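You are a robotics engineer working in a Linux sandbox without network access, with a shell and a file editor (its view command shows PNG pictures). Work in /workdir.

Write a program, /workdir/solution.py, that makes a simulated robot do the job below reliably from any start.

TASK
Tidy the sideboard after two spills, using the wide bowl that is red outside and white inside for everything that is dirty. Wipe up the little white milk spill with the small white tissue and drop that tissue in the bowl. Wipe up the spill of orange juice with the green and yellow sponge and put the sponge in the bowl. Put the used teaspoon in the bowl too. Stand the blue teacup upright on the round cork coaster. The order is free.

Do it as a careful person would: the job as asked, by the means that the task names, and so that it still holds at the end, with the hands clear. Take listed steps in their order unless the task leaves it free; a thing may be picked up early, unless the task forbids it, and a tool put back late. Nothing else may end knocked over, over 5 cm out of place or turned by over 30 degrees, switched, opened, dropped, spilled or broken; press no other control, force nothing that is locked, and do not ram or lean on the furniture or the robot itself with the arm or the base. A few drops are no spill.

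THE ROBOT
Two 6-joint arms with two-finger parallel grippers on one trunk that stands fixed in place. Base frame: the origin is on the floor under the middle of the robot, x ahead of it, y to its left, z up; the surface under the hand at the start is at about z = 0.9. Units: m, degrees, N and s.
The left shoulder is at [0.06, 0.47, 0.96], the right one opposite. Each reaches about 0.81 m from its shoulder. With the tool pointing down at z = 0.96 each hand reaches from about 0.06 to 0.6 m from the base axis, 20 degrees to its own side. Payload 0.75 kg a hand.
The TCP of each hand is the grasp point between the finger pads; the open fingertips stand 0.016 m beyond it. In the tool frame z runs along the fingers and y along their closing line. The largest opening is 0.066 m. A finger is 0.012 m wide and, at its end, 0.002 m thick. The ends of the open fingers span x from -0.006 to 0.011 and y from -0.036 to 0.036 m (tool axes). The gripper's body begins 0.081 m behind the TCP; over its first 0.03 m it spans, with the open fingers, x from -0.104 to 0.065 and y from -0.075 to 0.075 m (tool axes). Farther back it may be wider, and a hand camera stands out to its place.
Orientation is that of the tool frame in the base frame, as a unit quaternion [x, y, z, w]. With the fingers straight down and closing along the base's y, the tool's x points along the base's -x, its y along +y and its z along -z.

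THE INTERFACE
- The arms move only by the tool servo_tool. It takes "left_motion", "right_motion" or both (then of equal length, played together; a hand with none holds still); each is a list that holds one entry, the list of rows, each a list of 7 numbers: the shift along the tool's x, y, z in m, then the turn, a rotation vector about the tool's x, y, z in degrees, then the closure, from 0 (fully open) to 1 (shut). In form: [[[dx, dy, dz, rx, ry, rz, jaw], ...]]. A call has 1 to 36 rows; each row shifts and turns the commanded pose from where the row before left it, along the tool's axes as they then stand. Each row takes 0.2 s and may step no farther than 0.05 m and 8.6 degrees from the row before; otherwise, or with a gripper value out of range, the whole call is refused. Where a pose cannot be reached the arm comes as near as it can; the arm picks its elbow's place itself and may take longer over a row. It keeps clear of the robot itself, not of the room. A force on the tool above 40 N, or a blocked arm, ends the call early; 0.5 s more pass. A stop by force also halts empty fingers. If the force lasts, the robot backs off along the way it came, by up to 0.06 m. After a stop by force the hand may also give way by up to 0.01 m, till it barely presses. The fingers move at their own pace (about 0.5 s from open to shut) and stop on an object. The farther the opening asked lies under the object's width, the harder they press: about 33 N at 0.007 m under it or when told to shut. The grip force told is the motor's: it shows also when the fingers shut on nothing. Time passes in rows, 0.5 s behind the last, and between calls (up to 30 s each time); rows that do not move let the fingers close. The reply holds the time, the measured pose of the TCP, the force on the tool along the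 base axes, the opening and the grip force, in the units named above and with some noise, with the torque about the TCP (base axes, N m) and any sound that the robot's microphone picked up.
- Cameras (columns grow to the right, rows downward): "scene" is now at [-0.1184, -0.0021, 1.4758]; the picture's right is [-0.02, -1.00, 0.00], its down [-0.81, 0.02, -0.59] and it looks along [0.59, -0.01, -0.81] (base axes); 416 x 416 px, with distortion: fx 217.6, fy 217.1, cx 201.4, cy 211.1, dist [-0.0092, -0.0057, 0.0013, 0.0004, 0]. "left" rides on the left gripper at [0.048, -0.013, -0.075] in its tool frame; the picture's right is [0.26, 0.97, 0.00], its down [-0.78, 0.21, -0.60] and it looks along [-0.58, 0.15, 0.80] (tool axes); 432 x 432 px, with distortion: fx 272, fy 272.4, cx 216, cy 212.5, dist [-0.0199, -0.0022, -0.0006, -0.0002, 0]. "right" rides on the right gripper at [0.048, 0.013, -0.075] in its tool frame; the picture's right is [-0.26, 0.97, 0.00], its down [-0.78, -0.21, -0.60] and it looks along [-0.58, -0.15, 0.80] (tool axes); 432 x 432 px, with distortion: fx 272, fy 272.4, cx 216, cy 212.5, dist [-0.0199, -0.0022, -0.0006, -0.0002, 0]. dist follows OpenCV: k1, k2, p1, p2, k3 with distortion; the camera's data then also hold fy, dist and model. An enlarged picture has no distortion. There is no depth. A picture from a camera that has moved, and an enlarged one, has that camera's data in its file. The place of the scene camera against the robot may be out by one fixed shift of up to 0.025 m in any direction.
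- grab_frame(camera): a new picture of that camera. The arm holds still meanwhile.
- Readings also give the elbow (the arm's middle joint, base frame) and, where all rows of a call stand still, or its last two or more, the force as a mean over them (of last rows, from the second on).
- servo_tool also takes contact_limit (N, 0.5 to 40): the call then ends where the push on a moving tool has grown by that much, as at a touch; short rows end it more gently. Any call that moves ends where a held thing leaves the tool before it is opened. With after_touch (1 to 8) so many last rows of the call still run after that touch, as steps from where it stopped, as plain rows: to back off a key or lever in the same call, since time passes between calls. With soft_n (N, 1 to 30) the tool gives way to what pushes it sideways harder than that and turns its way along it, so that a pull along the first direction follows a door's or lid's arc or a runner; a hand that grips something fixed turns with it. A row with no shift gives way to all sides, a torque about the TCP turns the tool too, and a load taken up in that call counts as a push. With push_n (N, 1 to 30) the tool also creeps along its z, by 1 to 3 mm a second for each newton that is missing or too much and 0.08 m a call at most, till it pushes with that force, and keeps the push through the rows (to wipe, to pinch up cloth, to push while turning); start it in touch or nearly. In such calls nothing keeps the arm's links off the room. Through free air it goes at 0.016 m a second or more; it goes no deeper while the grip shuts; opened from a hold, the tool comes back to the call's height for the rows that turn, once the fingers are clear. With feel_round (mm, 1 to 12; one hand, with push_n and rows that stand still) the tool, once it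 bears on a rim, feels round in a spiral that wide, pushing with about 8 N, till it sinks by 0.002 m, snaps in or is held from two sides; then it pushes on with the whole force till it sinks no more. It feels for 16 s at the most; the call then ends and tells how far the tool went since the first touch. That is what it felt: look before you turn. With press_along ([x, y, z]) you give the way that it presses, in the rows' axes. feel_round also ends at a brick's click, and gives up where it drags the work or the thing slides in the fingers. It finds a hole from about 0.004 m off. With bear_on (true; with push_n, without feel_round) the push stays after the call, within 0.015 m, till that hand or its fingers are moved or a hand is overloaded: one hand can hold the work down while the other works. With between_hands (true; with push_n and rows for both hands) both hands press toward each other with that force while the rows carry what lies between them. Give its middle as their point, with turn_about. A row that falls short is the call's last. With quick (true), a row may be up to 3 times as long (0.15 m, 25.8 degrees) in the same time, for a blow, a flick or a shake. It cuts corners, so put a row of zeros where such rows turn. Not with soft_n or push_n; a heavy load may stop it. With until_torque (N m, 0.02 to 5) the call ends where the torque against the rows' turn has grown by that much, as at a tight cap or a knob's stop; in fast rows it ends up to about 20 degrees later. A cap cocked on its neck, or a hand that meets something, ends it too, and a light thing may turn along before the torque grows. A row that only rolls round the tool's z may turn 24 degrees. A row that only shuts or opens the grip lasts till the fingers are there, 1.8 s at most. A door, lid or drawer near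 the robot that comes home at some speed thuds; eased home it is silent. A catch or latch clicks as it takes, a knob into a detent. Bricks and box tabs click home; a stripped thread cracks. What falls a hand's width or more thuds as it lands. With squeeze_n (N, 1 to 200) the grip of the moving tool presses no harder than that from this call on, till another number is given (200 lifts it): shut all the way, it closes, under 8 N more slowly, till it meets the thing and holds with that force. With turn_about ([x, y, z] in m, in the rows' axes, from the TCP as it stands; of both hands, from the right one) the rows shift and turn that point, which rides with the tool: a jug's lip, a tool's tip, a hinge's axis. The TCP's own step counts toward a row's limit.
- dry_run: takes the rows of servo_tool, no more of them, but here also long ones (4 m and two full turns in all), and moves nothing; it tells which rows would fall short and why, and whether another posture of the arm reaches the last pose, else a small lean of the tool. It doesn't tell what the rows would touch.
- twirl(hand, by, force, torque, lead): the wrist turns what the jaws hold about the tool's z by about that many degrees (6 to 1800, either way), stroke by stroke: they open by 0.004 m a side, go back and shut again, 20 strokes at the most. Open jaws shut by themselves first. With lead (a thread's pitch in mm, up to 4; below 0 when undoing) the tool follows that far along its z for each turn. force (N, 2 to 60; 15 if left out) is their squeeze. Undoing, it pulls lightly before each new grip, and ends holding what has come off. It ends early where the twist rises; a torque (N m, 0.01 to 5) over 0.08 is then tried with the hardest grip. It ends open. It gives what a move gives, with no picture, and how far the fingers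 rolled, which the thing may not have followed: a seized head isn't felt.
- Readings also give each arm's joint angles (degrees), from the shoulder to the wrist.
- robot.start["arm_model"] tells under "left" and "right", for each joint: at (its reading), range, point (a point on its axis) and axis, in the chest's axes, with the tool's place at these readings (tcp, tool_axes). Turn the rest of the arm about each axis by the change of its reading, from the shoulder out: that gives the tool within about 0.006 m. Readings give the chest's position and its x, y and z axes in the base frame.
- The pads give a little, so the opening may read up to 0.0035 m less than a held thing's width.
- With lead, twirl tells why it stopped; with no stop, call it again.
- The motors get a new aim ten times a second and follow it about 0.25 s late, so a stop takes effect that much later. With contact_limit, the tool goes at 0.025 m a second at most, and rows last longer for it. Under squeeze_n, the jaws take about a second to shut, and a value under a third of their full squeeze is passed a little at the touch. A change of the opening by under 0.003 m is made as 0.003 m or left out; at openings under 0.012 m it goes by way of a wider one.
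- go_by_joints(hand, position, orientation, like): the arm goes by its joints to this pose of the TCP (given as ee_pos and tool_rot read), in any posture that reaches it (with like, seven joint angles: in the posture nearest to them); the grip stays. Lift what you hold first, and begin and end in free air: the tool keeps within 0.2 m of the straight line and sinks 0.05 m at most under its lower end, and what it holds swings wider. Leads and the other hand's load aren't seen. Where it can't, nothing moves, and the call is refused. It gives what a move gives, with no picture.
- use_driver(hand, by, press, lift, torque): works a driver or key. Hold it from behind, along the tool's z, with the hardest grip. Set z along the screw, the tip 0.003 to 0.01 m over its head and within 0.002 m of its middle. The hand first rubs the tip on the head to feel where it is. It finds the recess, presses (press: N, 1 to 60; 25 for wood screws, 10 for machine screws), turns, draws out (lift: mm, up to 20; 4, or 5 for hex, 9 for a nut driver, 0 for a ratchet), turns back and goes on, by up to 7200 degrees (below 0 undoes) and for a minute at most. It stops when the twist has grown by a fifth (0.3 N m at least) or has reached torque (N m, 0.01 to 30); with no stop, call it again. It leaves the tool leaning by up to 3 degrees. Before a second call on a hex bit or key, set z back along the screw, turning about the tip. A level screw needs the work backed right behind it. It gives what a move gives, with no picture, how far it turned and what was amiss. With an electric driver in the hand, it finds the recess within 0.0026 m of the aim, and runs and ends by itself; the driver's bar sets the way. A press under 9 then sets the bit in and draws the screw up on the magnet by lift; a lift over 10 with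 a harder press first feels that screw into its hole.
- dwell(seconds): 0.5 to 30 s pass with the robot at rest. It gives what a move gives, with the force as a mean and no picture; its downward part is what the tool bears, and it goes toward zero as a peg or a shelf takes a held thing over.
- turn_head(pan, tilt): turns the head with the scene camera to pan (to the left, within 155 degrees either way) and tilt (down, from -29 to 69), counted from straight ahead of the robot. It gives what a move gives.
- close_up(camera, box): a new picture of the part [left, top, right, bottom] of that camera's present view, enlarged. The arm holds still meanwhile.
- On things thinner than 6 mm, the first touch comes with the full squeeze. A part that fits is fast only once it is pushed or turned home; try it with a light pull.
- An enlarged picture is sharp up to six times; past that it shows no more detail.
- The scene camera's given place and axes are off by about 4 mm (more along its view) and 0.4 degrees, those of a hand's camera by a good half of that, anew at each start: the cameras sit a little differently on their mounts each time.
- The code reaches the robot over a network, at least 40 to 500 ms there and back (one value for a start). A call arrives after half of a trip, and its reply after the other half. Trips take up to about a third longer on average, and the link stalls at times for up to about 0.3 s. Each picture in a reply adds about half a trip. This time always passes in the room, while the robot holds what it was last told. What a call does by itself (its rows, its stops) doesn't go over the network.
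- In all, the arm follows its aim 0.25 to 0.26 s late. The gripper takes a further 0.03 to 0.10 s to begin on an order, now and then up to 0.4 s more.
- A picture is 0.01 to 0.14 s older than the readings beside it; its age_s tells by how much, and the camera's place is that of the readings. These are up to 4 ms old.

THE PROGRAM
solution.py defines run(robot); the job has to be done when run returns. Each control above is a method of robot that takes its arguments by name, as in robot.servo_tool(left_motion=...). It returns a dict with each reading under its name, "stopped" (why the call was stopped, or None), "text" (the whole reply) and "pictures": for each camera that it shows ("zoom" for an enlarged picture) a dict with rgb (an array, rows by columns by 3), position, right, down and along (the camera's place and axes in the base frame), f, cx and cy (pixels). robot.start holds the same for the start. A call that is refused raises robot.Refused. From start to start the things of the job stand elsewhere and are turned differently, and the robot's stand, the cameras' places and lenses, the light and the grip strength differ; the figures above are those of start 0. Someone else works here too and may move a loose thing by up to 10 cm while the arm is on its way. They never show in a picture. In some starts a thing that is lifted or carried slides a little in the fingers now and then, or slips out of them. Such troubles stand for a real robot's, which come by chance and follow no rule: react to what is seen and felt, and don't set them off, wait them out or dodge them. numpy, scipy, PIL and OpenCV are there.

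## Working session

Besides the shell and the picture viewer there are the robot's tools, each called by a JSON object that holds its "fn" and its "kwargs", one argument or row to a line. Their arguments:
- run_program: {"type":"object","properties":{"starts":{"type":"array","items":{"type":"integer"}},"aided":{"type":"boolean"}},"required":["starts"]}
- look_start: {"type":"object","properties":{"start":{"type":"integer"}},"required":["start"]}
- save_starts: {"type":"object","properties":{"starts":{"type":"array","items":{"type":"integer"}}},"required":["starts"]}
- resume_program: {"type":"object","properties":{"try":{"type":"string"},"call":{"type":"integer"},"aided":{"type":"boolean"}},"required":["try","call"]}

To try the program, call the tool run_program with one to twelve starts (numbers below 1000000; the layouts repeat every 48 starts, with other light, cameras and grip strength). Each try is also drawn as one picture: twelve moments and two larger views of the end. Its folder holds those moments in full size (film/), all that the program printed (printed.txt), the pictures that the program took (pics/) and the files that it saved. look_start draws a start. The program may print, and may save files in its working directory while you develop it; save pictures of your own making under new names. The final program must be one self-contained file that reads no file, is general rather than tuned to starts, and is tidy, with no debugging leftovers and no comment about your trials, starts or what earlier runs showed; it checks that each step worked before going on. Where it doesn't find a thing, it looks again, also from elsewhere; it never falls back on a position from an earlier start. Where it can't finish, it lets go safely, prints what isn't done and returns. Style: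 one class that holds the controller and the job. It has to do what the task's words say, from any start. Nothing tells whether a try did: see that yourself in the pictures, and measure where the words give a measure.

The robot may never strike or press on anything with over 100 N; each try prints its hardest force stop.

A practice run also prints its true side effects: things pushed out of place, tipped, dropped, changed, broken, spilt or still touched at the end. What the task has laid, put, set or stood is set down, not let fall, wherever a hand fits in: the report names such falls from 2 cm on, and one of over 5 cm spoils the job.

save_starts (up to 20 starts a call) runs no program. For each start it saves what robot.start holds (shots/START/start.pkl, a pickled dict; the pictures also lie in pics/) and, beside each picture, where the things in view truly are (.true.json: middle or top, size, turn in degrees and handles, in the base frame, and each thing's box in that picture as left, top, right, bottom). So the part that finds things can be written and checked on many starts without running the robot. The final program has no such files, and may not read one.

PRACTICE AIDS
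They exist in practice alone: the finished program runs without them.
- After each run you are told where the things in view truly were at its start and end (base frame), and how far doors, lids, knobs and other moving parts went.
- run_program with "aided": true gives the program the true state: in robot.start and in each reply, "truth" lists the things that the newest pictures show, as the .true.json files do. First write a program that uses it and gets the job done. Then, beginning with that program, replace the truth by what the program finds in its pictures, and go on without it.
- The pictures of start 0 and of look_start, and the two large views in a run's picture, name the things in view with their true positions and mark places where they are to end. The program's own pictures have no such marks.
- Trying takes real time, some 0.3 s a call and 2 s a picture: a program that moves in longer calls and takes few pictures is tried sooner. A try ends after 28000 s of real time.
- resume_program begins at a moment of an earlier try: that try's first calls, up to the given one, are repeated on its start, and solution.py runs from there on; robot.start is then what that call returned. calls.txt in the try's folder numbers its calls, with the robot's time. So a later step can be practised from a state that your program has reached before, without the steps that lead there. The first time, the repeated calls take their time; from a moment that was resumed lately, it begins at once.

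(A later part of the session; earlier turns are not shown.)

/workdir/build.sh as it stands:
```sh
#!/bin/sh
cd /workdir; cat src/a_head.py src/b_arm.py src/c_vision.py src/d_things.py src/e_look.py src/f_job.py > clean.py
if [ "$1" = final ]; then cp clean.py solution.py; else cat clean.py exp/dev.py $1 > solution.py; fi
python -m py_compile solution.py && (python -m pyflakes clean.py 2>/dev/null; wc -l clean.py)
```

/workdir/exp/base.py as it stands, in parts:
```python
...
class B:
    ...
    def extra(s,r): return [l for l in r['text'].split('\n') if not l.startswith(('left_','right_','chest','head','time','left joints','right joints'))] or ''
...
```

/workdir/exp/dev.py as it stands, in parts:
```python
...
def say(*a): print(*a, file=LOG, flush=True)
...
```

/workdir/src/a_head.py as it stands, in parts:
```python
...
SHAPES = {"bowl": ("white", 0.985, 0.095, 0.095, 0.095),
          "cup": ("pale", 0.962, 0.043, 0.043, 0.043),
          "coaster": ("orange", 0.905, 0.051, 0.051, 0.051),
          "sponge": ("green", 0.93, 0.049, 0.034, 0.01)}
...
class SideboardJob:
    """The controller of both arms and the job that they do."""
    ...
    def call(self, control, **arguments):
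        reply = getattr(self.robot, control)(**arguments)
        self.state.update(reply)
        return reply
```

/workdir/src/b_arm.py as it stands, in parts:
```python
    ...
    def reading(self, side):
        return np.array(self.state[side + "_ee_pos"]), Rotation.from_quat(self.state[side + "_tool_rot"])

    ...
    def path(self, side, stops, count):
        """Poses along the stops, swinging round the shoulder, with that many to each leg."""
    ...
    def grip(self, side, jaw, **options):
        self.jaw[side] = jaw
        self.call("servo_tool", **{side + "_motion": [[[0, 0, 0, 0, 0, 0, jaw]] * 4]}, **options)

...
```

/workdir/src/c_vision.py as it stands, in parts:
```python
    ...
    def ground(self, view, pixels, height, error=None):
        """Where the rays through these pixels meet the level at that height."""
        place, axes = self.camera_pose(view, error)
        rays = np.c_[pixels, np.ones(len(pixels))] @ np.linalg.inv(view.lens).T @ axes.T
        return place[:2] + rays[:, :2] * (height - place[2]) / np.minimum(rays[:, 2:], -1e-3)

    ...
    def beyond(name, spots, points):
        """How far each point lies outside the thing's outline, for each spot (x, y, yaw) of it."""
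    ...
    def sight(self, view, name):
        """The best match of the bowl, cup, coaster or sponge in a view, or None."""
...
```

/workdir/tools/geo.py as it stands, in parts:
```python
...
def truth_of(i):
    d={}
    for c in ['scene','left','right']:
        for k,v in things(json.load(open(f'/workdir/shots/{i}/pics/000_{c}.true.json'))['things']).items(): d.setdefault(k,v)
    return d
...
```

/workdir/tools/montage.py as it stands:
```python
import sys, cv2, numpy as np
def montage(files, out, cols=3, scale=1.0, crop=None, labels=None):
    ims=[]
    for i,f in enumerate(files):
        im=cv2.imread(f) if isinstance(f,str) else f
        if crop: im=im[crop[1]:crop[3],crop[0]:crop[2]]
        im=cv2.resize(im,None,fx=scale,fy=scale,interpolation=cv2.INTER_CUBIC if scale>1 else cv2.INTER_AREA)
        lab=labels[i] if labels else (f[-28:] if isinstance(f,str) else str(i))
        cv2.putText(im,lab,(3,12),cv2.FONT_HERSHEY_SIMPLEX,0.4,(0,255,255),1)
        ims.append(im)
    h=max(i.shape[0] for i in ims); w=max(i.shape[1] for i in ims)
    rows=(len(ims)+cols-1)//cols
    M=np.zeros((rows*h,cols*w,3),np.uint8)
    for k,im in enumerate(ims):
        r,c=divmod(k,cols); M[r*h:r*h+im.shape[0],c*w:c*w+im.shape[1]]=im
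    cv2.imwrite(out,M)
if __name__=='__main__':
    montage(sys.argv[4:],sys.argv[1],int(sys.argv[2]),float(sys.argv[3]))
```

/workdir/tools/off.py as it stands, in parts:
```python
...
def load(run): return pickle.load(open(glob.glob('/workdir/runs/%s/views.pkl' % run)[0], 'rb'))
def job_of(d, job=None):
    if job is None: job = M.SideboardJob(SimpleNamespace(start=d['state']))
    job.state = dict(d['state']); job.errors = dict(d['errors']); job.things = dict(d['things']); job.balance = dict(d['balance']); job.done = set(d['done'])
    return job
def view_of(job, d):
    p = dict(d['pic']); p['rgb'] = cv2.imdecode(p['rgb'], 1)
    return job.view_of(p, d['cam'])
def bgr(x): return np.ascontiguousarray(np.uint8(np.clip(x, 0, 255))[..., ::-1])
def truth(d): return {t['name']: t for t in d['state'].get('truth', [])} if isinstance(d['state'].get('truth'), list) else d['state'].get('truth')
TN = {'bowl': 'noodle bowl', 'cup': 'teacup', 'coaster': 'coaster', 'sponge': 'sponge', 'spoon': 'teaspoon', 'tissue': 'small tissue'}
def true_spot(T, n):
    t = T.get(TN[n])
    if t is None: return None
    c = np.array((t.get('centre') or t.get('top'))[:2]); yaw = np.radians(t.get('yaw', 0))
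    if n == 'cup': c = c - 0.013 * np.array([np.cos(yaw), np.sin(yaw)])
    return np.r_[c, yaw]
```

View /workdir/view/a.png

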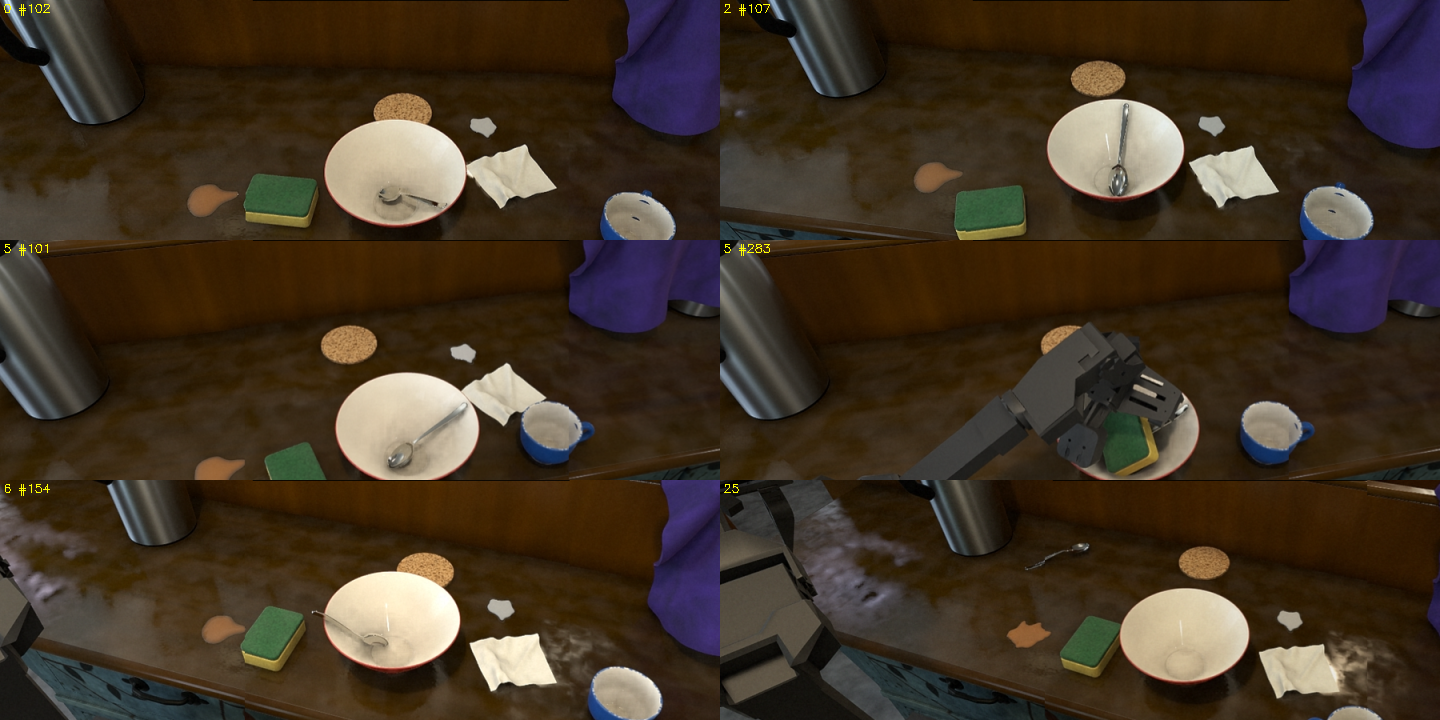

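```bash
cd /workdir; sed -n '/map_room.*\[\]/,$p' runs/016_start6/log.txt | grep -E "reach_for (spoon|tissue)|descend|take|let_go right" | head -11 | cut -c1-170; grep -E "^(8[0-7]) " runs/016_start6/moves.txt; grep map_room runs/016_start*/log.txt | grep '#64' | cut -c1-120; python - <<'E'
import sys; sys.path.insert(0,'/workdir/tools')
from off import *
for s in (0,2,5,6,22,25):
    D=load('016_start%d'%s); last={}
    for d in D:
        T=truth(d) or {}
        for n in TN:
            p=true_spot(T,n)
            if p is None: continue
            if n in last and np.linalg.norm(p[:2]-last[n][:2])>0.012 and n not in d['load'].values() and n not in d['done'] and d['n']<260: print(s,d['n'],n,last[n][:2],'->',p[:2])
            last[n]=p
    d=D[18]; T=truth(d); print(s,'err',{n:(1000*(D[19]['things'][n]-true_spot(T,n))[:2]).round(0).tolist() for n in D[19]['things'] if TN[n] in T})
D=load('016_start2'); print([ (d['n'],truth(d).get('teacup')) for d in D if d['n'] in (355,371)])
ims=[];lab=[]
D=load('016_start6')
ks=[i for i,d in enumerate(D) if 'tissue' in d['load'].values()]
for k in (ks[0]-1,ks[0],ks[1],ks[-1],ks[-1]+1):
    d=D[k]; im=bgr(cv2.imdecode(d['pic']['rgb'],1)); ims.append(im[:,420:852] if d['cam']=='scene' else im); lab.append('#%d'%d['n']); print(d['n'],truth(d).get('small tissue',{}).get('centre'))
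for d in D[ks[-1]:]:
    if d['cam']=='right': ims.append(bgr(cv2.imdecode(d['pic']['rgb'],1))); lab.append('#%d'%d['n']); break
ims.append(cv2.imread('runs/016_start6/film.png')[600:,760:1160]); lab.append('end')
D=load('016_start2'); d=[d for d in D if d['n']==371][0]; ims.append(cv2.resize(bgr(cv2.imdecode(d['pic']['rgb'],1))[0:144,500:644],None,fx=3,fy=3)); lab.append('2')
montage(ims,'view/a.png',4,0.8,labels=lab)
E
```

```text
  91.2 #77 reach_for spoon  -> {side=left end=1 opening=0.045 pose=[0.558 0.348 0.918 h-20 r0 l20] cost=0.569}
  98.7 #85 descend left [0.558 0.348 0.918 h-20 r0 l20] -> True @[0.558 0.349 0.919 h-20 r0 l20] g0.0449 F[-8.  3. 11.]
 101.8 #87 !! take: RuntimeError('the jaws shut beside the spoon')
 122.4 #102 reach_for spoon  -> {side=left end=1 opening=0.045 pose=[0.551 0.368 0.917 h-4 r0 l10] cost=0.561}
 130.9 #111 descend left [0.551 0.368 0.917 h-4 r0 l10] -> True @[0.551 0.367 0.918 h-4 r0 l10] g0.0447 F[-7.  0. 10.]
 134.2 #113 !! take: RuntimeError('the jaws shut beside the spoon')
 154.7 #128 reach_for spoon  -> {side=left end=1 opening=0.045 pose=[0.535 0.400 0.917 h10 r0 l10] cost=0.561}
 162.2 #136 descend left [0.535 0.400 0.917 h10 r0 l10] -> True @[0.535 0.401 0.918 h10 r-0 l10] g0.0444 F[-6.  1. 14.]
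 167.3 #139 take left spoon 200 ((0.476, 0.390, 0.908, 0.014), (0.505, 0.395, 0.908, 0.014), (0.564, 0.406, 0.908, 0.014), (0.594, 0.411, 0.908, 0.014)) ->  @[0.532 0.397
 179.8 #148 descend left [0.369 0.213 0.962 h285 r0 l-18] -> True @[0.370 0.215 0.978 h-75 r1 l-18] g0.0017 F[-2.  3. 13.]
 207.6 #166 reach_for tissue  -> {side=right opening=0.050 pose=[0.408 0.013 0.917 h45 r0 l20] cost=29.904}
80 94.3 l rows 1 [0.558 0.348 0.931 h-20 r0 l20] lead [-1.  2.  0.  0.  0.  0.] F [-0.  0.  5.] g0.0449
81 95.2 l rows 1 [0.558 0.349 0.926 h-20 r0 l20] lead [-1.  1.  0.  0.  0.  0.] F [ 3. -1.  7.] g0.0449
82 96.1 l rows 1 [0.558 0.349 0.921 h-20 r0 l20] lead [-1.  1.  0.  0.  0.  0.] F [5. 0. 7.] g0.0449
83 96.9 l rows 1 [0.558 0.349 0.919 h-20 r0 l20] lead [-1.  0.  0.  0.  1.  0.] F [-2.  2.  9.] g0.0449
84 97.8 l rows 1 [0.558 0.349 0.919 h-20 r0 l20] lead [-1. -0.  0.  0.  1.  0.] F [-3.  2. 18.] g0.0449
85 98.7 l rows 1 [0.558 0.349 0.919 h-20 r0 l20] lead [-1. -0. -9.  0.  1.  0.] F [-8.  3. 11.] g0.0449
86 100.3 l rows 4 [0.556 0.338 0.919 h-21 r-0 l20] lead [-1. -0. -9.  0.  1.  0.] F [-5. -2.  9.] g0.0012
87 101.8 l rows 4 [0.556 0.338 0.919 h-21 r-0 l20] lead [-1. -0. -9.  0.  1.  0.] F [-6. -2.  9.] g0.0012
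runs/016_start0/log.txt:  93.0 #64 map_room  -> front 0.222 jugs [array([0.553, 0.593])]
runs/016_start2/log.txt:  73.8 #64 map_room  -> front 0.216 jugs [array([0.562, 0.625])]
runs/016_start22/log.txt:  78.8 #64 map_room  -> front 0.217 jugs [array([0.553, 0.437])]
runs/016_start25/log.txt:  94.0 #64 map_room  -> front 0.219 jugs []
runs/016_start5/log.txt:  90.2 #64 map_room  -> front 0.214 jugs [array([0.547, 0.435])]
runs/016_start6/log.txt:  77.8 #64 map_room  -> front 0.224 jugs []
0 102 spoon [0.318 0.062] -> [0.324 0.017]
0 217 tissue [0.333 0.012] -> [0.351 0.025]
0 err {'bowl': [4.0, -2.0], 'coaster': [3.0, -1.0], 'cup': [5.0, 0.0], 'sponge': [1.0, 0.0], 'tissue': [8.0, -4.0], 'spoon': [1.0, 10.0]}
2 226 tissue [0.354 0.067] -> [0.357 0.084]
2 err {'bowl': [-2.0, -4.0], 'coaster': [-5.0, -5.0], 'cup': [-4.0, -2.0], 'sponge': [-3.0, -4.0], 'tissue': [-1.0, -7.0], 'spoon': [-2.0, -1.0]}
5 101 spoon [ 0.301 -0.093] -> [ 0.317 -0.133]
5 err {'bowl': [-5.0, -0.0], 'coaster': [-8.0, 3.0], 'cup': [-4.0, 2.0], 'sponge': [-7.0, 1.0], 'tissue': [2.0, 0.0], 'spoon': [-7.0, 4.0]}
6 95 spoon [0.549 0.35 ] -> [0.537 0.371]
6 121 spoon [0.537 0.371] -> [0.524 0.4  ]
6 154 spoon [0.364 0.22 ] -> [0.351 0.244]
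6 220 spoon [0.351 0.244] -> [0.359 0.212]
6 220 tissue [0.346 0.149] -> [ 0.144 -0.662]
6 err {'bowl': [6.0, -4.0], 'coaster': [5.0, -5.0], 'cup': [4.0, -2.0], 'sponge': [4.0, -2.0], 'tissue': [10.0, -8.0], 'spoon': [9.0, -4.0]}
22 145 tissue [ 0.356 -0.131] -> [ 0.369 -0.114]
22 202 sponge [ 0.346 -0.075] -> [ 0.376 -0.122]
22 253 cup [ 0.387 -0.12 ] -> [ 0.387 -0.105]
22 err {'bowl': [0.0, 1.0], 'cup': [1.0, 5.0], 'sponge': [-2.0, 3.0], 'tissue': [4.0, -9.0], 'spoon': [4.0, 12.0]}
25 171 sponge [0.329 0.326] -> [0.317 0.292]
25 234 sponge [0.355 0.182] -> [0.359 0.195]
25 err {'bowl': [1.0, 4.0], 'coaster': [-2.0, 4.0], 'cup': [1.0, 7.0], 'sponge': [-1.0, 6.0], 'tissue': [6.0, -4.0], 'spoon': [62.0, 350.0]}
[(355, {'name': 'teacup', 'centre': [0.617, 0.159, 0.978], 'size': [0.112, 0.086, 0.062], 'yaw': 14.0, 'tilt': 4, 'foot_top_z': [0.942, 1.013], 'handles': [[0.667, 0.172, 0.989]]}), (371, {'name': 'teacup', 'centre': [0.625, 0.164, 0.947], 'size': [0.112, 0.086, 0.062], 'yaw': 21.0, 'tilt': 21, 'foot_top_z': [0.895, 0.998], 'handles': [[0.668, 0.18, 0.974]]})]
165 [0.409, 0.017, 0.905]
181 [0.407, 0.006, 0.939]
207 [0.403, -0.088, 1.006]
211 [0.346, 0.149, 1.075]
220 [0.144, -0.662, 1.138]
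```

View /workdir/view/a.png

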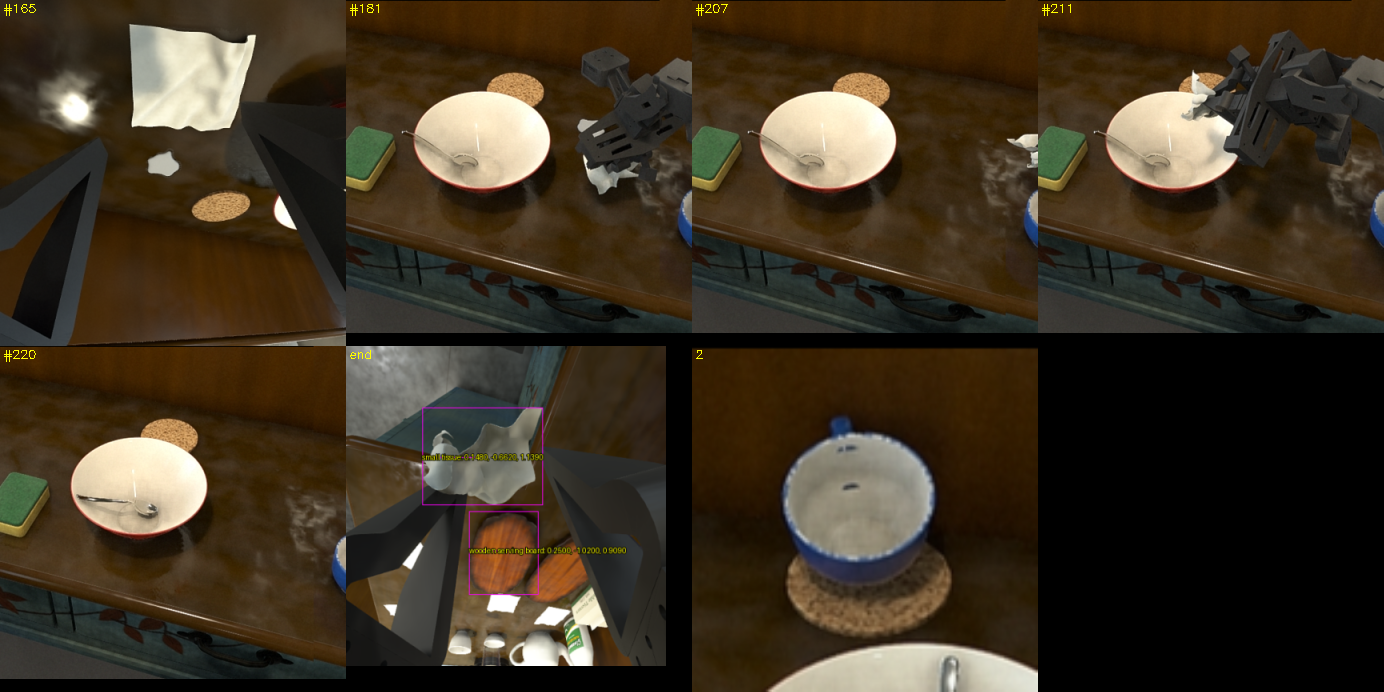

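```bash
cd /workdir; grep -E "^[ 0-9.]+ #(17[0-9]|18[0-9]|19[0-9]|20[0-9]|21[0-9]) " runs/016_start6/log.txt | grep -v survey | cut -c1-150 | sed -n '1,5p;12,40p'; grep -h "take .* spoon" runs/01[56]*/log.txt | sed 's/.*->//'; grep -h "take .* tissue" runs/01[56]*/log.txt | sed 's/.*->//'; grep -E "^27[3-9] " runs/016_start5/moves.txt
```

```text
 215.7 #175 descend right [0.408 0.013 0.917 h45 r0 l20] -> True @[0.407 0.012 0.919 h45 r-0 l20] g0.0499 F[ -9. -13.   3.]
 225.1 #178 lift right 0.050 ->  @[0.406 0.009 0.954 h45 r-1 l18] g0.0017 F[-5. -7. -6.]
 225.1 #178 take right tissue 200 ((0.411, 0.017, 0.890, 0.040)) ->  @[0.406 0.009 0.954 h45 r-1 l18] g0.0017 F[-5. -7. -6.]
 232.5 #182 travel right [0.559 0.018 0.963 h-42 r45 l0] ->  @[0.557 0.015 0.957 h-42 r44 l1] g0.0020 F[-20. -16.  -2.]
 234.6 #184 line right [0.559 0.018 0.931 h-42 r45 l0] 0.010 ->  @[0.561 0.020 0.929 h-42 r45 l-0] g0.0020 F[2. 3. 6.]
 252.3 #197 line right [0.537 -0.006 0.910 h-42 r45 l0] 0.010 ->  @[0.526 0.007 0.916 h-41 r46 l-0] g0.0017 F[-5.  4.  8.]
 253.6 #198 line right [0.548 0.006 0.910 h-42 r45 l0] 0.010 ->  @[0.542 0.010 0.916 h-42 r46 l-0] g0.0017 F[-17. -11.   7.]
 256.0 #199 line right [0.488 0.060 0.910 h-42 r45 l0] 0.010 ->  @[0.498 0.050 0.915 h-42 r46 l1] g0.0017 F[ -6. -15.   7.]
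 257.4 #200 line right [0.499 0.072 0.910 h-42 r45 l0] 0.010 ->  @[0.504 0.065 0.915 h-42 r46 l0] g0.0017 F[-12. -19.   8.]
 259.6 #201 line right [0.559 0.018 0.910 h-42 r45 l0] 0.010 ->  @[0.550 0.025 0.916 h-42 r46 l-0] g0.0017 F[-18. -10.   6.]
 261.5 #202 lift right 0.060 ->  @[0.535 0.009 0.949 h-41 r43 l0] g0.0020 F[20. 17. -3.]
 264.1 #203 travel right [0.405 -0.101 1.039 h-41 r43 l0] ->  @[0.410 -0.100 1.023 h-41 r41 l1] g0.0020 F[12. 11. -0.]
 264.1 #203 step_aside right [0.525 0.042] ->  @[0.410 -0.100 1.023 h-41 r41 l1] g0.0020 F[12. 11. -0.]
 270.8 #207 residue milk -> []
 278.1 #208 travel right [0.350 0.131 1.090 h260 r21 l-52] ->  @[0.350 0.130 1.082 h-99 r21 l-51] g0.0020 F[ -6. -14.  -2.]
 280.8 #212 line right [0.367 0.167 1.040 h260 r21 l-52] ->  @[0.367 0.166 1.031 h-99 r21 l-50] g0.0020 F[-13. -22.  -4.]
 280.8 #212 over_bowl right  0.100 -> [0.367 0.167 0.990 h260 r21 l-52]
 282.0 #213 line right [0.367 0.167 0.990 h260 r21 l-52] ->  @[0.369 0.167 0.986 h-100 r22 l-51] g0.0020 F[1. 2. 6.]
 286.4 #215 lift right 0.090 ->  @[0.356 0.135 1.049 h-99 r22 l-49] g0.0499 F[11. 23.  2.]
 286.4 #215 let_go right 0.050 ->  @[0.356 0.135 1.049 h-99 r22 l-49] g0.0499 F[11. 23.  2.]
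 297.8 #217 travel right [0.170 -0.660 1.160 h-60 r0 l0] ->  @[0.171 -0.658 1.157 h-60 r1 l0] g0.0499 F[ -3.   7. -11.]
  @[0.498 0.232 0.960 h-23 r0 l-11] g0.0051 F[-16.   9.  -6.]
  @[0.499 0.210 0.948 h-26 r-0 l-2] g0.0054 F[-2.  1. -8.]
  @[0.530 0.394 0.953 h-82 r-2 l-11] g0.0052 F[-0.  1. -8.]
  @[0.420 0.253 0.952 h23 r2 l-12] g0.0048 F[ -0.   1. -10.]
  @[0.473 0.170 0.968 h79 r1 l19] g0.0046 F[-23.  19.  -7.]
  @[0.532 0.397 0.952 h10 r0 l8] g0.0020 F[ -1.  -1. -10.]
  @[0.390 -0.095 0.945 h-165 r1 l12] g0.0022 F[18. 18.  1.]
  @[0.410 -0.137 0.950 h45 r1 l-2] g0.0016 F[-2. -1. -9.]
  @[0.404 -0.088 0.956 h45 r-0 l-1] g0.0019 F[-6. -7. -7.]
  @[0.410 -0.292 0.957 h30 r0 l-2] g0.0016 F[ 2.  0. -9.]
  @[0.400 0.016 0.952 h60 r0 l17] g0.0022 F[-6. -9. -7.]
  @[0.408 -0.282 0.956 h30 r-0 l-3] g0.0021 F[ 2.  0. -9.]
  @[0.406 0.009 0.954 h45 r-1 l18] g0.0017 F[-5. -7. -6.]
273 414.2 l rows 4 [0.326 -0.108 1.016 h135 r-1 l-29] lead [0. 0. 0. 0. 0. 0.] F [-13.  30. -10.] g0.0097
274 415.2 l rows 1 [0.329 -0.112 1.008 h135 r-0 l-30] lead [ 2. -1.  0. -1. -0.  0.] F [  4. -12.   7.] g0.0097
275 416.4 l rows 2 [0.331 -0.111 0.969 h135 r-0 l-29] lead [ 2. -1.  0. -1. -0.  0.] F [ 12. -29.   8.] g0.0097
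276 418.4 l rows 4 [0.335 -0.109 0.967 h136 r-0 l-30] lead [ 2. -1. 20. -1. -0.  0.] F [ 12. -28.   6.] g0.0659
277 420.3 l rows 4 [0.348 -0.121 0.999 h137 r-0 l-30] lead [ 2. -1. 20. -1. -0.  0.] F [-11.  24.  -5.] g0.0659
278 421.4 l rows 11 [0.348 -0.121 0.996 h137 r-1 l-29] lead [ 2. -1.  5. -1. -0.  0.] F [-1.  2.  0.] g0.0659
279 422.8 l rows 36 [0.353 -0.130 0.978 h136 r-1 l-30] lead [0. 0. 0. 0. 0. 0.] F [-1.  3.  4.] g0.0659
```

```bash
cd /workdir; cat > exp/resume.py <<'E'

def restore(job, run_name, n):
    D = pickle.load(open('/workdir/runs/%s/views.pkl' % run_name, 'rb'))
    d = [d for d in D if d['n'] <= n][-1]
    job.errors, job.things, job.done, job.balance = dict(d['errors']), dict(d['things']), set(d['done']), dict(d['balance'])
    job.handled = set(TN_ALL)
    job.front, job.back = 0.22, 0.672
    job.strip = 150
    return D
TN_ALL = 'bowl cup coaster sponge spoon tissue'.split()
def snap(job, cam, tag):
    r = job.call('grab_frame', camera=cam); cv2.imwrite('snap_%s.png' % tag, r['pictures'][cam]['rgb'][..., ::-1])
    say(tag, [(t['name'], t['centre']) for t in r.get('truth', []) if t['name'] in ('small tissue', 'sponge', 'teaspoon', 'teacup', 'noodle bowl')])
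def run(robot):
    job = SideboardJob(robot)
    try: experiment(job)
    except BaseException: say(traceback.format_exc()); raise
E
cat exp/resume.py > /tmp/x.py; cat >> /tmp/x.py <<'E'
def experiment(job):
    restore(job, '016_start6', 215); s = 'right'
    snap(job, s, 'a')
    job.grip(s, 0.0); snap(job, s, 'b')
    def rows(rs, **k): job.call('servo_tool', right_motion=[[[*r, job.jaw[s]] for r in rs]], **k)
    up = job.reading(s)[1].inv().apply([0, 0, 0.04]).tolist(); dn = [-u for u in up]
    rows([[*up, 0, 0, 0], [*dn, 0, 0, 0]] * 4, quick=True); snap(job, s, 'c')
    rows([[0, 0, 0, 0, 0, 24], [0, 0, 0, 0, 0, -24]] * 4, quick=True); snap(job, s, 'd')
    rows([[0, 0, 0, 0, 20, 0], [0, 0, 0, 0, -20, 0]] * 4, quick=True); snap(job, s, 'e')
    job.grip(s, 1.0); job.grip(s, 0.0); snap(job, s, 'f')
    snap(job, 'scene', 'g')
E
./build.sh /tmp/x.py
```

```text
1273 clean.py
```

{"fn": "resume_program", "kwargs": {
  "try": "016_start6",
  "call": 215,
  "aided": true
}}

```text
start 6: the program ran to its end; ended at 306 s after 13 calls; force stops 0; side effects: tissue is still touched; sponge was laid on the spill, not wiped over it; picture: runs/017_start6/film.png
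truly, at the start (base frame, m): small tissue middle [0.409, 0.017, 0.905], its own corners [[0.348, 0.037, 0.9], [0.39, -0.051, 0.9], [0.475, -0.013, 0.906], [0.429, 0.083, 0.9]], 92% lying open; noodle bowl middle [0.37, 0.19, 0.942], turned -90.0 degrees; teaspoon middle [0.549, 0.35, 0.907], turned -26.0 degrees; sponge middle [0.339, 0.368, 0.916]; teacup middle [0.334, -0.136, 0.931], turned -165.0 degrees; coaster top [0.571, 0.19, 0.906], turned -96.0 degrees; purple towel middle [0.578, -0.468, 1.111], its own corners [[0.589, -0.206, 0.903], [0.48, -0.781, 0.906], [0.689, -0.822, 1.101], [0.701, -0.16, 1.101]], 24% lying open; spare vacuum jug middle [0.595, -0.48, 1.067], turned 107.0 degrees; spare vacuum jug middle [0.594, -0.655, 1.055], turned 107.0 degrees; coaster middle [0.571, 0.19, 0.903], turned -96.0 degrees; towel end drawer middle [0.404, -0.53, 0.748], slid to 0.0 (shut 0.0, open 0.268)
truly, at the end (base frame, m): small tissue middle [0.323, 0.148, 1.049], its own corners [[0.358, 0.13, 1.065], [0.3, 0.153, 1.051], [0.313, 0.169, 1.032], [0.339, 0.135, 1.014]], 16% lying open; noodle bowl middle [0.371, 0.186, 0.942], turned -97.0 degrees; teaspoon middle [0.359, 0.212, 0.947], turned -53.0 degrees; sponge middle [0.339, 0.368, 0.916]; teacup middle [0.334, -0.136, 0.931], turned -165.0 degrees; coaster top [0.571, 0.19, 0.906], turned -96.0 degrees; coaster middle [0.571, 0.19, 0.903], turned -96.0 degrees; centre drawer middle [0.404, 0.011, 0.748], slid to 0.0 (shut 0.0, open 0.268); water jug lid middle [0.552, 0.72, 1.226], turned to -0.0 degrees (shut 0.0, open 80.0); water jug middle [0.532, 0.724, 1.058], turned -11.0 degrees
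truly, parts that move: towel end drawer slides from 0 (shut) to 268 (open) mm: 0 at the start, 0 to 0 on the way, 0 at the end; water jug lid turns from 0 (shut) to 80 (open) degrees: -0 at the start, -0 to -0 on the way, -0 at the end; jug end drawer slides from 0 (shut) to 268 (open) mm: 0 at the start, 0 to 0 on the way, 0 at the end; centre drawer slides from 0 (shut) to 268 (open) mm: 0 at the start, 0 to 0 on the way, 0 at the end
```

```bash
cd /workdir; d=$(ls -d runs/* | tail -1); cat $d/log.txt | cut -c1-200; python tools/montage.py view/a.png 4 0.7 $d/snap_*.png
```

```text
a [('small tissue', [0.331, 0.153, 1.03]), ('noodle bowl', [0.371, 0.186, 0.942]), ('teaspoon', [0.359, 0.212, 0.947]), ('sponge', [0.339, 0.368, 0.916]), ('teacup', [0.334, -0.136, 0.931])]
b [('small tissue', [0.323, 0.154, 1.027]), ('noodle bowl', [0.371, 0.186, 0.942]), ('teaspoon', [0.359, 0.212, 0.947]), ('sponge', [0.339, 0.368, 0.916]), ('teacup', [0.334, -0.136, 0.931])]
c [('small tissue', [0.322, 0.154, 1.029]), ('noodle bowl', [0.371, 0.186, 0.942]), ('teaspoon', [0.359, 0.212, 0.947]), ('sponge', [0.339, 0.368, 0.916]), ('teacup', [0.334, -0.136, 0.931])]
d [('small tissue', [0.322, 0.152, 1.026]), ('noodle bowl', [0.371, 0.186, 0.942]), ('teaspoon', [0.359, 0.212, 0.947]), ('sponge', [0.339, 0.368, 0.916]), ('teacup', [0.334, -0.136, 0.931])]
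e [('small tissue', [0.323, 0.147, 1.05]), ('noodle bowl', [0.371, 0.186, 0.942]), ('teaspoon', [0.359, 0.212, 0.947]), ('sponge', [0.339, 0.368, 0.916]), ('teacup', [0.334, -0.136, 0.931])]
f [('small tissue', [0.323, 0.148, 1.049]), ('noodle bowl', [0.371, 0.186, 0.942]), ('teaspoon', [0.359, 0.212, 0.947]), ('sponge', [0.339, 0.368, 0.916]), ('teacup', [0.334, -0.136, 0.931])]
g [('small tissue', [0.323, 0.148, 1.049]), ('noodle bowl', [0.371, 0.186, 0.942]), ('teaspoon', [0.359, 0.212, 0.947]), ('sponge', [0.339, 0.368, 0.916]), ('teacup', [0.334, -0.136, 0.931])]
```

View /workdir/view/a.png

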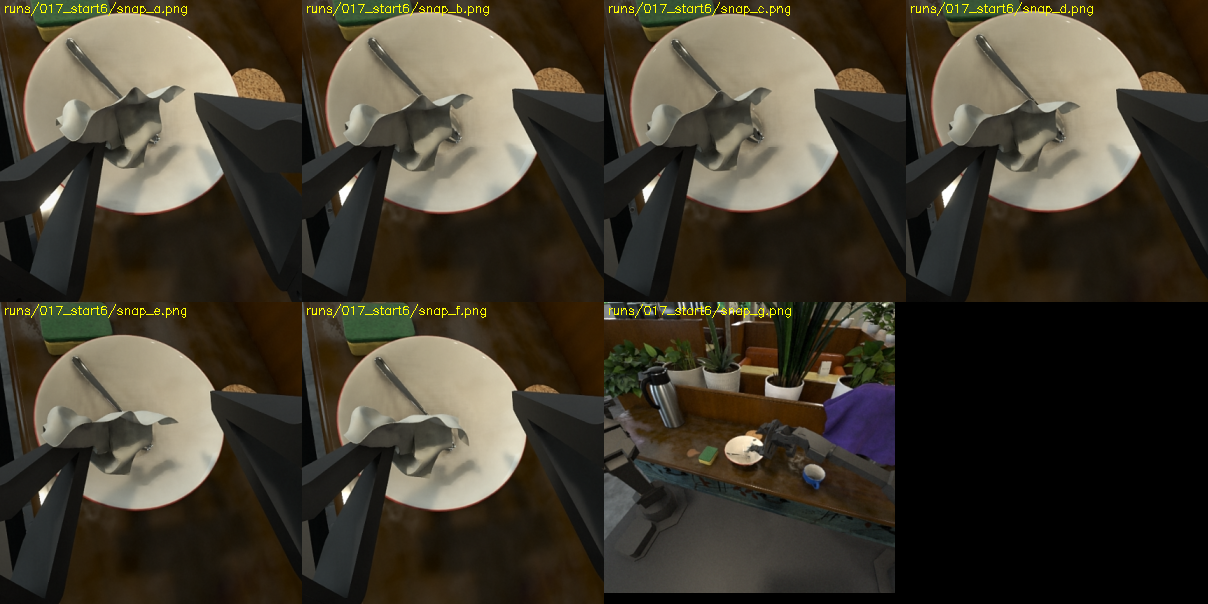

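```bash
cd /workdir; grep -E "^(16[6-9]|17[0-9]|18[2-9]|19[0-6]) " runs/016_start6/moves.txt | cut -c1-120; cat exp/resume.py > /tmp/x.py; cat >> /tmp/x.py <<'E'
def experiment(job):
    restore(job, '016_start6', 178); s = 'right'
    snap(job, s, 'a')
    job.grip(s, 0.0); snap(job, s, 'b')
E
./build.sh /tmp/x.py
```

```text
166 207.6 r rows 3 [0.408 0.009 0.964 h45 r-1 l19] lead [0. 0. 0. 0. 0. 0.] F [-11. -17.  -4.] g0.0499
167 208.5 r rows 1 [0.410 0.015 0.958 h45 r-0 l21] lead [ 0.  4.  0.  1. -0.  0.] F [6. 7. 5.] g0.0499
168 209.7 r rows 3 [0.410 0.016 0.936 h45 r0 l21] lead [ 0.  4.  0.  1. -0.  0.] F [2. 1. 6.] g0.0499
169 210.6 r rows 1 [0.408 0.014 0.929 h45 r0 l21] lead [-1.  2.  0.  1.  0. -0.] F [2. 3. 5.] g0.0499
170 211.4 r rows 1 [0.407 0.012 0.921 h45 r0 l20] lead [-1.  2.  0.  1.  0. -0.] F [-13. -17.  -3.] g0.0499
171 212.3 r rows 1 [0.408 0.014 0.919 h45 r0 l20] lead [-1.  2.  0.  1.  0. -0.] F [2. 3. 8.] g0.0499
172 213.1 r rows 1 [0.409 0.015 0.919 h45 r0 l21] lead [-1.  1.  0.  1.  0. -0.] F [ 9. 13. 13.] g0.0499
173 214.0 r rows 1 [0.409 0.015 0.919 h45 r0 l21] lead [-2. -0.  0.  0.  0. -0.] F [ 4.  7. 13.] g0.0499
174 214.8 r rows 1 [0.409 0.015 0.919 h45 r0 l21] lead [-3. -2.  0. -0.  1. -0.] F [-3. -4. 10.] g0.0499
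175 215.7 r rows 1 [0.407 0.012 0.919 h45 r-0 l20] lead [-3. -2. -7. -0.  1. -0.] F [ -9. -13.   3.] g0.0499
176 222.0 r rows 4 [0.408 0.012 0.919 h45 r-0 l20] lead [-3. -2. -7. -0.  1. -0.] F [-0. -2. 10.] g0.0020
177 223.4 r rows 4 [0.408 0.012 0.919 h45 r-0 l20] lead [-3. -2. -7. -0.  1. -0.] F [-1. -2. 10.] g0.0020
178 225.1 r rows 5 [0.406 0.009 0.954 h45 r-1 l18] lead [-3. -2.  5. -0.  1. -0.] F [-5. -7. -6.] g0.0017
182 232.5 r rows 26 [0.557 0.015 0.957 h-42 r44 l1] lead [0. 0. 0. 0. 0. 0.] F [-20. -16.  -2.] g0.0020
183 233.4 r rows 1 [0.559 0.018 0.949 h-42 r44 l0] lead [ 2.  2.  0.  1.  0. -0.] F [-19. -16.  -0.] g0.0020
184 234.6 r rows 2 [0.561 0.020 0.929 h-42 r45 l-0] lead [ 2.  2.  0.  1.  0. -0.] F [2. 3. 6.] g0.0020
185 235.5 r rows 1 [0.559 0.018 0.919 h-42 r45 l-0] lead [1. 1. 0. 1. 0. 0.] F [6. 6. 4.] g0.0020
186 236.4 r rows 1 [0.560 0.018 0.916 h-42 r45 l-0] lead [ 0.  0.  0.  1. -0.  0.] F [6. 6. 5.] g0.0020
187 237.2 r rows 1 [0.560 0.019 0.916 h-42 r46 l-0] lead [-0. -0.  0.  1. -0. -0.] F [14. 13.  9.] g0.0017
188 238.1 r rows 1 [0.561 0.019 0.915 h-43 r46 l-0] lead [-1. -1.  0.  1. -0. -0.] F [13. 12. 11.] g0.0017
189 239.0 r rows 1 [0.560 0.018 0.916 h-43 r46 l-0] lead [-2. -2.  0.  0.  0.  0.] F [-8. -8.  4.] g0.0017
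190 239.8 r rows 1 [0.560 0.018 0.916 h-42 r46 l-0] lead [-3. -2.  0. -0.  1.  0.] F [ 4.  4. 10.] g0.0017
191 240.7 r rows 1 [0.560 0.018 0.916 h-42 r46 l-0] lead [-3. -2. -7. -0.  1.  0.] F [-4. -3.  4.] g0.0017
192 243.2 r rows 9 [0.509 0.064 0.915 h-43 r46 l0] lead [-3. -2. -7. -0.  1.  0.] F [ -4. -11.   8.] g0.0017
193 244.4 r rows 3 [0.498 0.056 0.915 h-43 r46 l0] lead [-3. -2. -7. -0.  1.  0.] F [17. 16. 11.] g0.0017
194 246.7 r rows 8 [0.536 0.019 0.915 h-42 r46 l-0] lead [-3. -2. -7. -0.  1.  0.] F [-2.  8.  9.] g0.0017
195 248.0 r rows 3 [0.532 0.004 0.916 h-42 r46 l-0] lead [-3. -2. -7. -0.  1.  0.] F [12. 17. 11.] g0.0017
196 250.2 r rows 8 [0.493 0.037 0.915 h-43 r46 l1] lead [-3. -2. -7. -0.  1.  0.] F [ 3. -6.  9.] g0.0017
1273 clean.py
```

{"fn": "resume_program", "kwargs": {
  "try": "016_start6",
  "call": 178
}}

```text
start 6: the program ran to its end; ended at 228 s after 3 calls; force stops 0; side effects: tissue was laid on the spill, not wiped over it; sponge was laid on the spill, not wiped over it; picture: runs/018_start6/film.png
truly, at the start (base frame, m): small tissue middle [0.409, 0.017, 0.905], its own corners [[0.348, 0.037, 0.9], [0.39, -0.051, 0.9], [0.475, -0.013, 0.906], [0.429, 0.083, 0.9]], 92% lying open; noodle bowl middle [0.37, 0.19, 0.942], turned -90.0 degrees; teaspoon middle [0.549, 0.35, 0.907], turned -26.0 degrees; sponge middle [0.339, 0.368, 0.916]; teacup middle [0.334, -0.136, 0.931], turned -165.0 degrees; coaster top [0.571, 0.19, 0.906], turned -96.0 degrees; purple towel middle [0.578, -0.468, 1.111], its own corners [[0.589, -0.206, 0.903], [0.48, -0.781, 0.906], [0.689, -0.822, 1.101], [0.701, -0.16, 1.101]], 24% lying open; spare vacuum jug middle [0.595, -0.48, 1.067], turned 107.0 degrees; spare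 vacuum jug middle [0.594, -0.655, 1.055], turned 107.0 degrees; coaster middle [0.571, 0.19, 0.903], turned -96.0 degrees; towel end drawer middle [0.404, -0.53, 0.748], slid to 0.0 (shut 0.0, open 0.268)
truly, at the end (base frame, m): small tissue middle [0.409, 0.008, 0.909], its own corners [[0.357, 0.018, 0.904], [0.387, -0.042, 0.916], [0.436, -0.022, 0.939], [0.44, 0.061, 0.9]], 56% lying open; noodle bowl middle [0.37, 0.19, 0.942], turned -90.0 degrees; teaspoon middle [0.351, 0.244, 0.958], turned -54.0 degrees; sponge middle [0.339, 0.368, 0.916]; teacup middle [0.334, -0.136, 0.931], turned -165.0 degrees; coaster top [0.571, 0.19, 0.906], turned -96.0 degrees; centre drawer middle [0.404, 0.011, 0.748], slid to 0.0 (shut 0.0, open 0.268); coaster middle [0.571, 0.19, 0.903], turned -96.0 degrees; water jug lid middle [0.552, 0.72, 1.226], turned to -0.0 degrees (shut 0.0, open 80.0); water jug middle [0.532, 0.724, 1.058], turned -11.0 degrees
truly, parts that move: towel end drawer slides from 0 (shut) to 268 (open) mm: 0 at the start, 0 to 0 on the way, 0 at the end; water jug lid turns from 0 (shut) to 80 (open) degrees: -0 at the start, -0 to -0 on the way, -0 at the end; jug end drawer slides from 0 (shut) to 268 (open) mm: 0 at the start, 0 to 0 on the way, 0 at the end; centre drawer slides from 0 (shut) to 268 (open) mm: 0 at the start, 0 to 0 on the way, 0 at the end
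```

```bash
cd /workdir; d=$(ls -d runs/* | tail -1); cat $d/log.txt | cut -c1-200; python tools/montage.py view/a.png 4 0.7 $d/snap_*.png
```

```text
a []
b []
```

View /workdir/view/a.png

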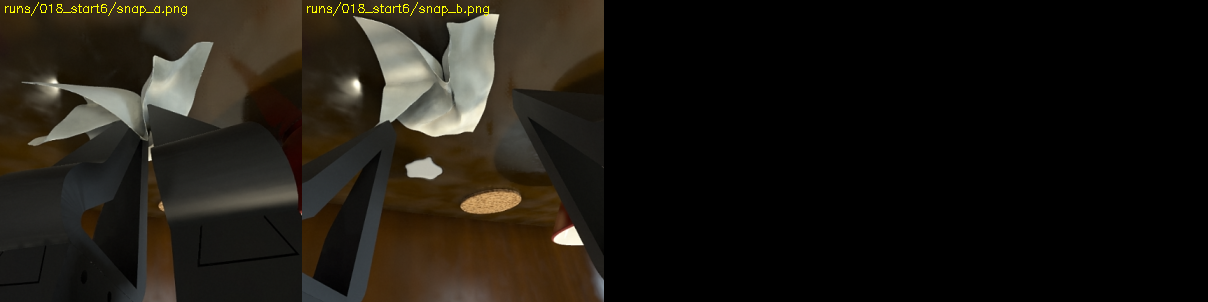

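```bash
cd /workdir
head -40 exp/t3.py | cut -c1-220; ls runs/011_start0 runs/016_start0/pics | head -30
```

```text
import sys; sys.path.insert(0,'/workdir/exp')
from t1 import *
np.set_printoptions(precision=3)
D=pickle.load(open('exp/sight.pkl','rb')); ims=[]
for d in sorted(glob.glob('runs/011_*')):
    L=pickle.load(open(d+'/log.pkl','rb')); j=new(); T=pickle.load(open(d+'/truth.pkl','rb')); vals,slot=j.calibrate(D[d]); j.state=L[1]['state']; t=time.time()
    v=j.view_of(mosaic([l['pic'] for l in L[1:4]]),'scene'); j.map_room(v)
    for n in SHAPES: j.things[n]=j.sight(v,n).spot
    sh=j.open_table(v); sp,sc=j.find_spoon(v,sh); ts=T['teaspoon']; tx=np.array(T['small tissue']['centre'][:2])
    print(d[9:],'%.1fs'%(time.time()-t),'front %.3f'%(j.front-tx[0]),'jug',[x-tx for x in j.jugs],'spoon',sp[:2]-ts['centre'][:2],'%.0f %.2f'%(np.degrees(j.wrap(sp[2]-np.radians(ts['yaw']))),sc),'handle %.0f'%np.degrees(
    for c in('white','orange'):
        print('    ',c,' | '.join('%s A%.0f r%.0f w%.1f c%.2f m%.2f'%((p.middle-tx).round(2),p.area*1e4,p.radius*1e3,p.whole,p.crisp,p.mottle) for p in j.patches(v,c,sh)[:4]))
    im=np.clip(j.chart(v,v.rgb,0.9),0,255).astype(np.uint8); im[~sh]=im[~sh]//2+np.uint8([0,50,50]); ims.append(im[::-1,::-1,::-1].copy())
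montage(ims[:6],'view/a.png',3,0.4)
runs/011_start0:
calls.txt
film
film.png
log.pkl
log.txt
pics
printed.txt
solution.py
trace.pkl
truth.pkl

runs/016_start0/pics:
000_left.json
000_left.png
000_right.json
000_right.png
000_scene.json
000_scene.png
006_scene.json
006_scene.png
007_zoom.json
007_zoom.png
008_zoom.json
008_zoom.png
009_zoom.json
009_zoom.png
013_scene.json
013_scene.png
014_zoom.json
```

```bash
cd /workdir; grep -A9 "def mosaic" exp/t1.py | cut -c1-200; cat > exp/mkset.py <<'E'
"""perception set: one clear strip per start with errors fitted by the run (or from truth)"""
import sys; sys.path.insert(0,'/workdir/tools')
from off import *
from geo import truth_of
from scipy.optimize import least_squares
out=[]
def strip_of(tiles):
    h,w=tiles[0]['rgb'].shape[:2]; s=np.zeros((h,3*w-12,3),np.uint8)
    for t in tiles: cv2.warpAffine(t['rgb'],np.float32([[1,0,tiles[0]['cx']-t['cx']],[0,1,tiles[0]['cy']-t['cy']]]),s.shape[1::-1],s,cv2.INTER_LINEAR,cv2.BORDER_TRANSPARENT)
    return dict(tiles[0],rgb=cv2.imencode('.png',s)[1])
for r in sorted(glob.glob('runs/011_*')):
    L=pickle.load(open(r+'/log.pkl','rb')); s=int(r.split('start')[1])
    out.append(dict(name=r[5:],start=s,cam='scene',pic=strip_of([l['pic'] for l in L[1:4]]),state=L[1]['state'],errors={"scene": np.zeros(6), "left": np.zeros(12), "right": np.zeros(12)},things={},balance={},done=set()))
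for r in sorted(glob.glob('runs/01[56]_*')):
    D=pickle.load(open(r+'/views.pkl','rb')); out.append(dict(D[18],name=r[5:],start=int(r.split('start')[1]),things={}))
for d in out:
    T=truth_of(d['start']); job=job_of(d); v=view_of(job,d); S=[s for s in (job.sight(v,n) for n in M.SHAPES) if s and TN[s.name] in T]
    def res(p):
        o=[]
        for k,s in enumerate(S):
            sp=true_spot(T,s.name); sp[2]=s.spot[2]
            o.append((job.beyond(s.name,sp,job.ground(v,s.pixels,M.SHAPES[s.name][1],p[:6]))-p[6+k])/0.001/np.sqrt(len(s.pixels))*3)
        return np.r_[np.concatenate(o),p[:3]/(0.4*M.DEG),p[3:6]/0.015]
    r=least_squares(res,np.zeros(6+len(S))); print(d['name'],np.degrees(r.x[:3]).round(1),(r.x[3:6]*1000).round(0),'run',(d['errors']['scene'][3:]*1000).round(0),{s.name:round(1000*x,1) for s,x in zip(S,r.x[6:])})
    d['errors']=dict(d['errors'],scene=r.x[:6]); d['T']=T
pickle.dump(out,open('exp/set.pkl','wb'))
E
./build.sh; python exp/mkset.py 2>&1 | sed 's/np.float64//g'
```

```text
def mosaic(ps):
    p=dict(ps[0]); out=np.zeros((416,1248,3),np.uint8)
    for q in ps:
        M=np.float32([[1,0,p['cx']-q['cx']],[0,1,p['cy']-q['cy']]]); cv2.warpAffine(q['rgb'],M,(1248,416),out,cv2.INTER_LINEAR,cv2.BORDER_TRANSPARENT)
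    p['rgb']=out; return p
if __name__=='__main__':
    out={}; ims=[]
    for d in sorted(glob.glob('runs/011_*'))+sorted(glob.glob('runs/005_*')):
        L=pickle.load(open(d+'/log.pkl','rb')); j=new(); S=[]; t=time.time(); txt=[]
        T=truth_of(int(d.split('start')[1]))
1273 clean.py
011_start0 [0.5 0.  0. ] [-3.  7.  6.] run [0. 0. 0.] {'bowl': (0.3), 'cup': (-0.3), 'coaster': (-0.6), 'sponge': (0.5)}
011_start21 [ 0.1  0.5 -0.4] [7. 8. 7.] run [0. 0. 0.] {'bowl': (0.3), 'cup': (-0.3), 'coaster': (-1.4), 'sponge': (0.8)}
011_start22 [ 0.2  1.  -0.3] [17.  8.  6.] run [0. 0. 0.] {'bowl': (0.4), 'cup': (-0.7), 'coaster': (-1.7), 'sponge': (-0.1)}
011_start25 [0.1 0.1 0. ] [ 23. -12.   1.] run [0. 0. 0.] {'bowl': (-0.1), 'cup': (-1.2), 'coaster': (-0.3), 'sponge': (0.1)}
011_start29 [ 0.4  0.8 -0.3] [2. 8. 5.] run [0. 0. 0.] {'bowl': (0.1), 'cup': (-2.2), 'coaster': (-2.2), 'sponge': (0.1)}
011_start32 [0.4 0.8 0.1] [14. -2.  8.] run [0. 0. 0.] {'bowl': (-0.1), 'cup': (-0.2), 'coaster': (-0.8), 'sponge': (0.1)}
011_start38 [-0.1  0.2  0.1] [ 22.  10. -10.] run [0. 0. 0.] {'bowl': (-0.1), 'cup': (-2.2), 'coaster': (-0.1), 'sponge': (-0.5)}
011_start4 [ 0.1  0.8 -0.1] [11.  7.  5.] run [0. 0. 0.] {'bowl': (1.0), 'cup': (-0.3), 'coaster': (-0.3), 'sponge': (0.5)}
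011_start5 [ 0.3  0.1 -0.5] [12.  9. -1.] run [0. 0. 0.] {'bowl': (-0.6), 'cup': (-1.4), 'coaster': (-0.1), 'sponge': (-0.2)}
011_start6 [-0.1  0.5  0.1] [-1.  7.  6.] run [0. 0. 0.] {'bowl': (0.1), 'cup': (-0.3), 'coaster': (-0.6), 'sponge': (0.4)}
015_start9 [ 0.5  0.4 -0.2] [ 15. -19.   0.] run [ 21. -15. -18.] {'bowl': (1.0), 'cup': (-0.3), 'coaster': (0.4), 'sponge': (0.8)}
016_start0 [0.5 0.1 0. ] [-3.  7.  6.] run [1. 6. 4.] {'bowl': (0.2), 'cup': (-0.4), 'coaster': (-0.9), 'sponge': (0.2)}
016_start2 [ 0.   0.6 -0.3] [-9.  6.  6.] run [-9.  3.  5.] {'bowl': (0.3), 'cup': (-0.2), 'coaster': (-0.2), 'sponge': (-0.1)}
016_start22 [ 0.1  0.9 -0.3] [16.  8.  5.] run [13.  4.  2.] {'bowl': (0.4), 'cup': (-0.9), 'coaster': (-1.4), 'sponge': (-0.2)}
016_start25 [0.1 0.1 0. ] [ 22. -13.   1.] run [25. -7.  2.] {'bowl': (-0.0), 'cup': (-1.6), 'coaster': (-0.0), 'sponge': (-0.0)}
016_start5 [ 0.3  0.1 -0.5] [12.  9. -0.] run [9. 5. 2.] {'bowl': (-0.7), 'cup': (-1.0), 'coaster': (-0.1), 'sponge': (-0.2)}
016_start6 [-0.1  0.5  0.1] [-1.  8.  5.] run [4. 9. 7.] {'bowl': (0.0), 'cup': (-0.3), 'coaster': (-0.7), 'sponge': (0.0)}
```

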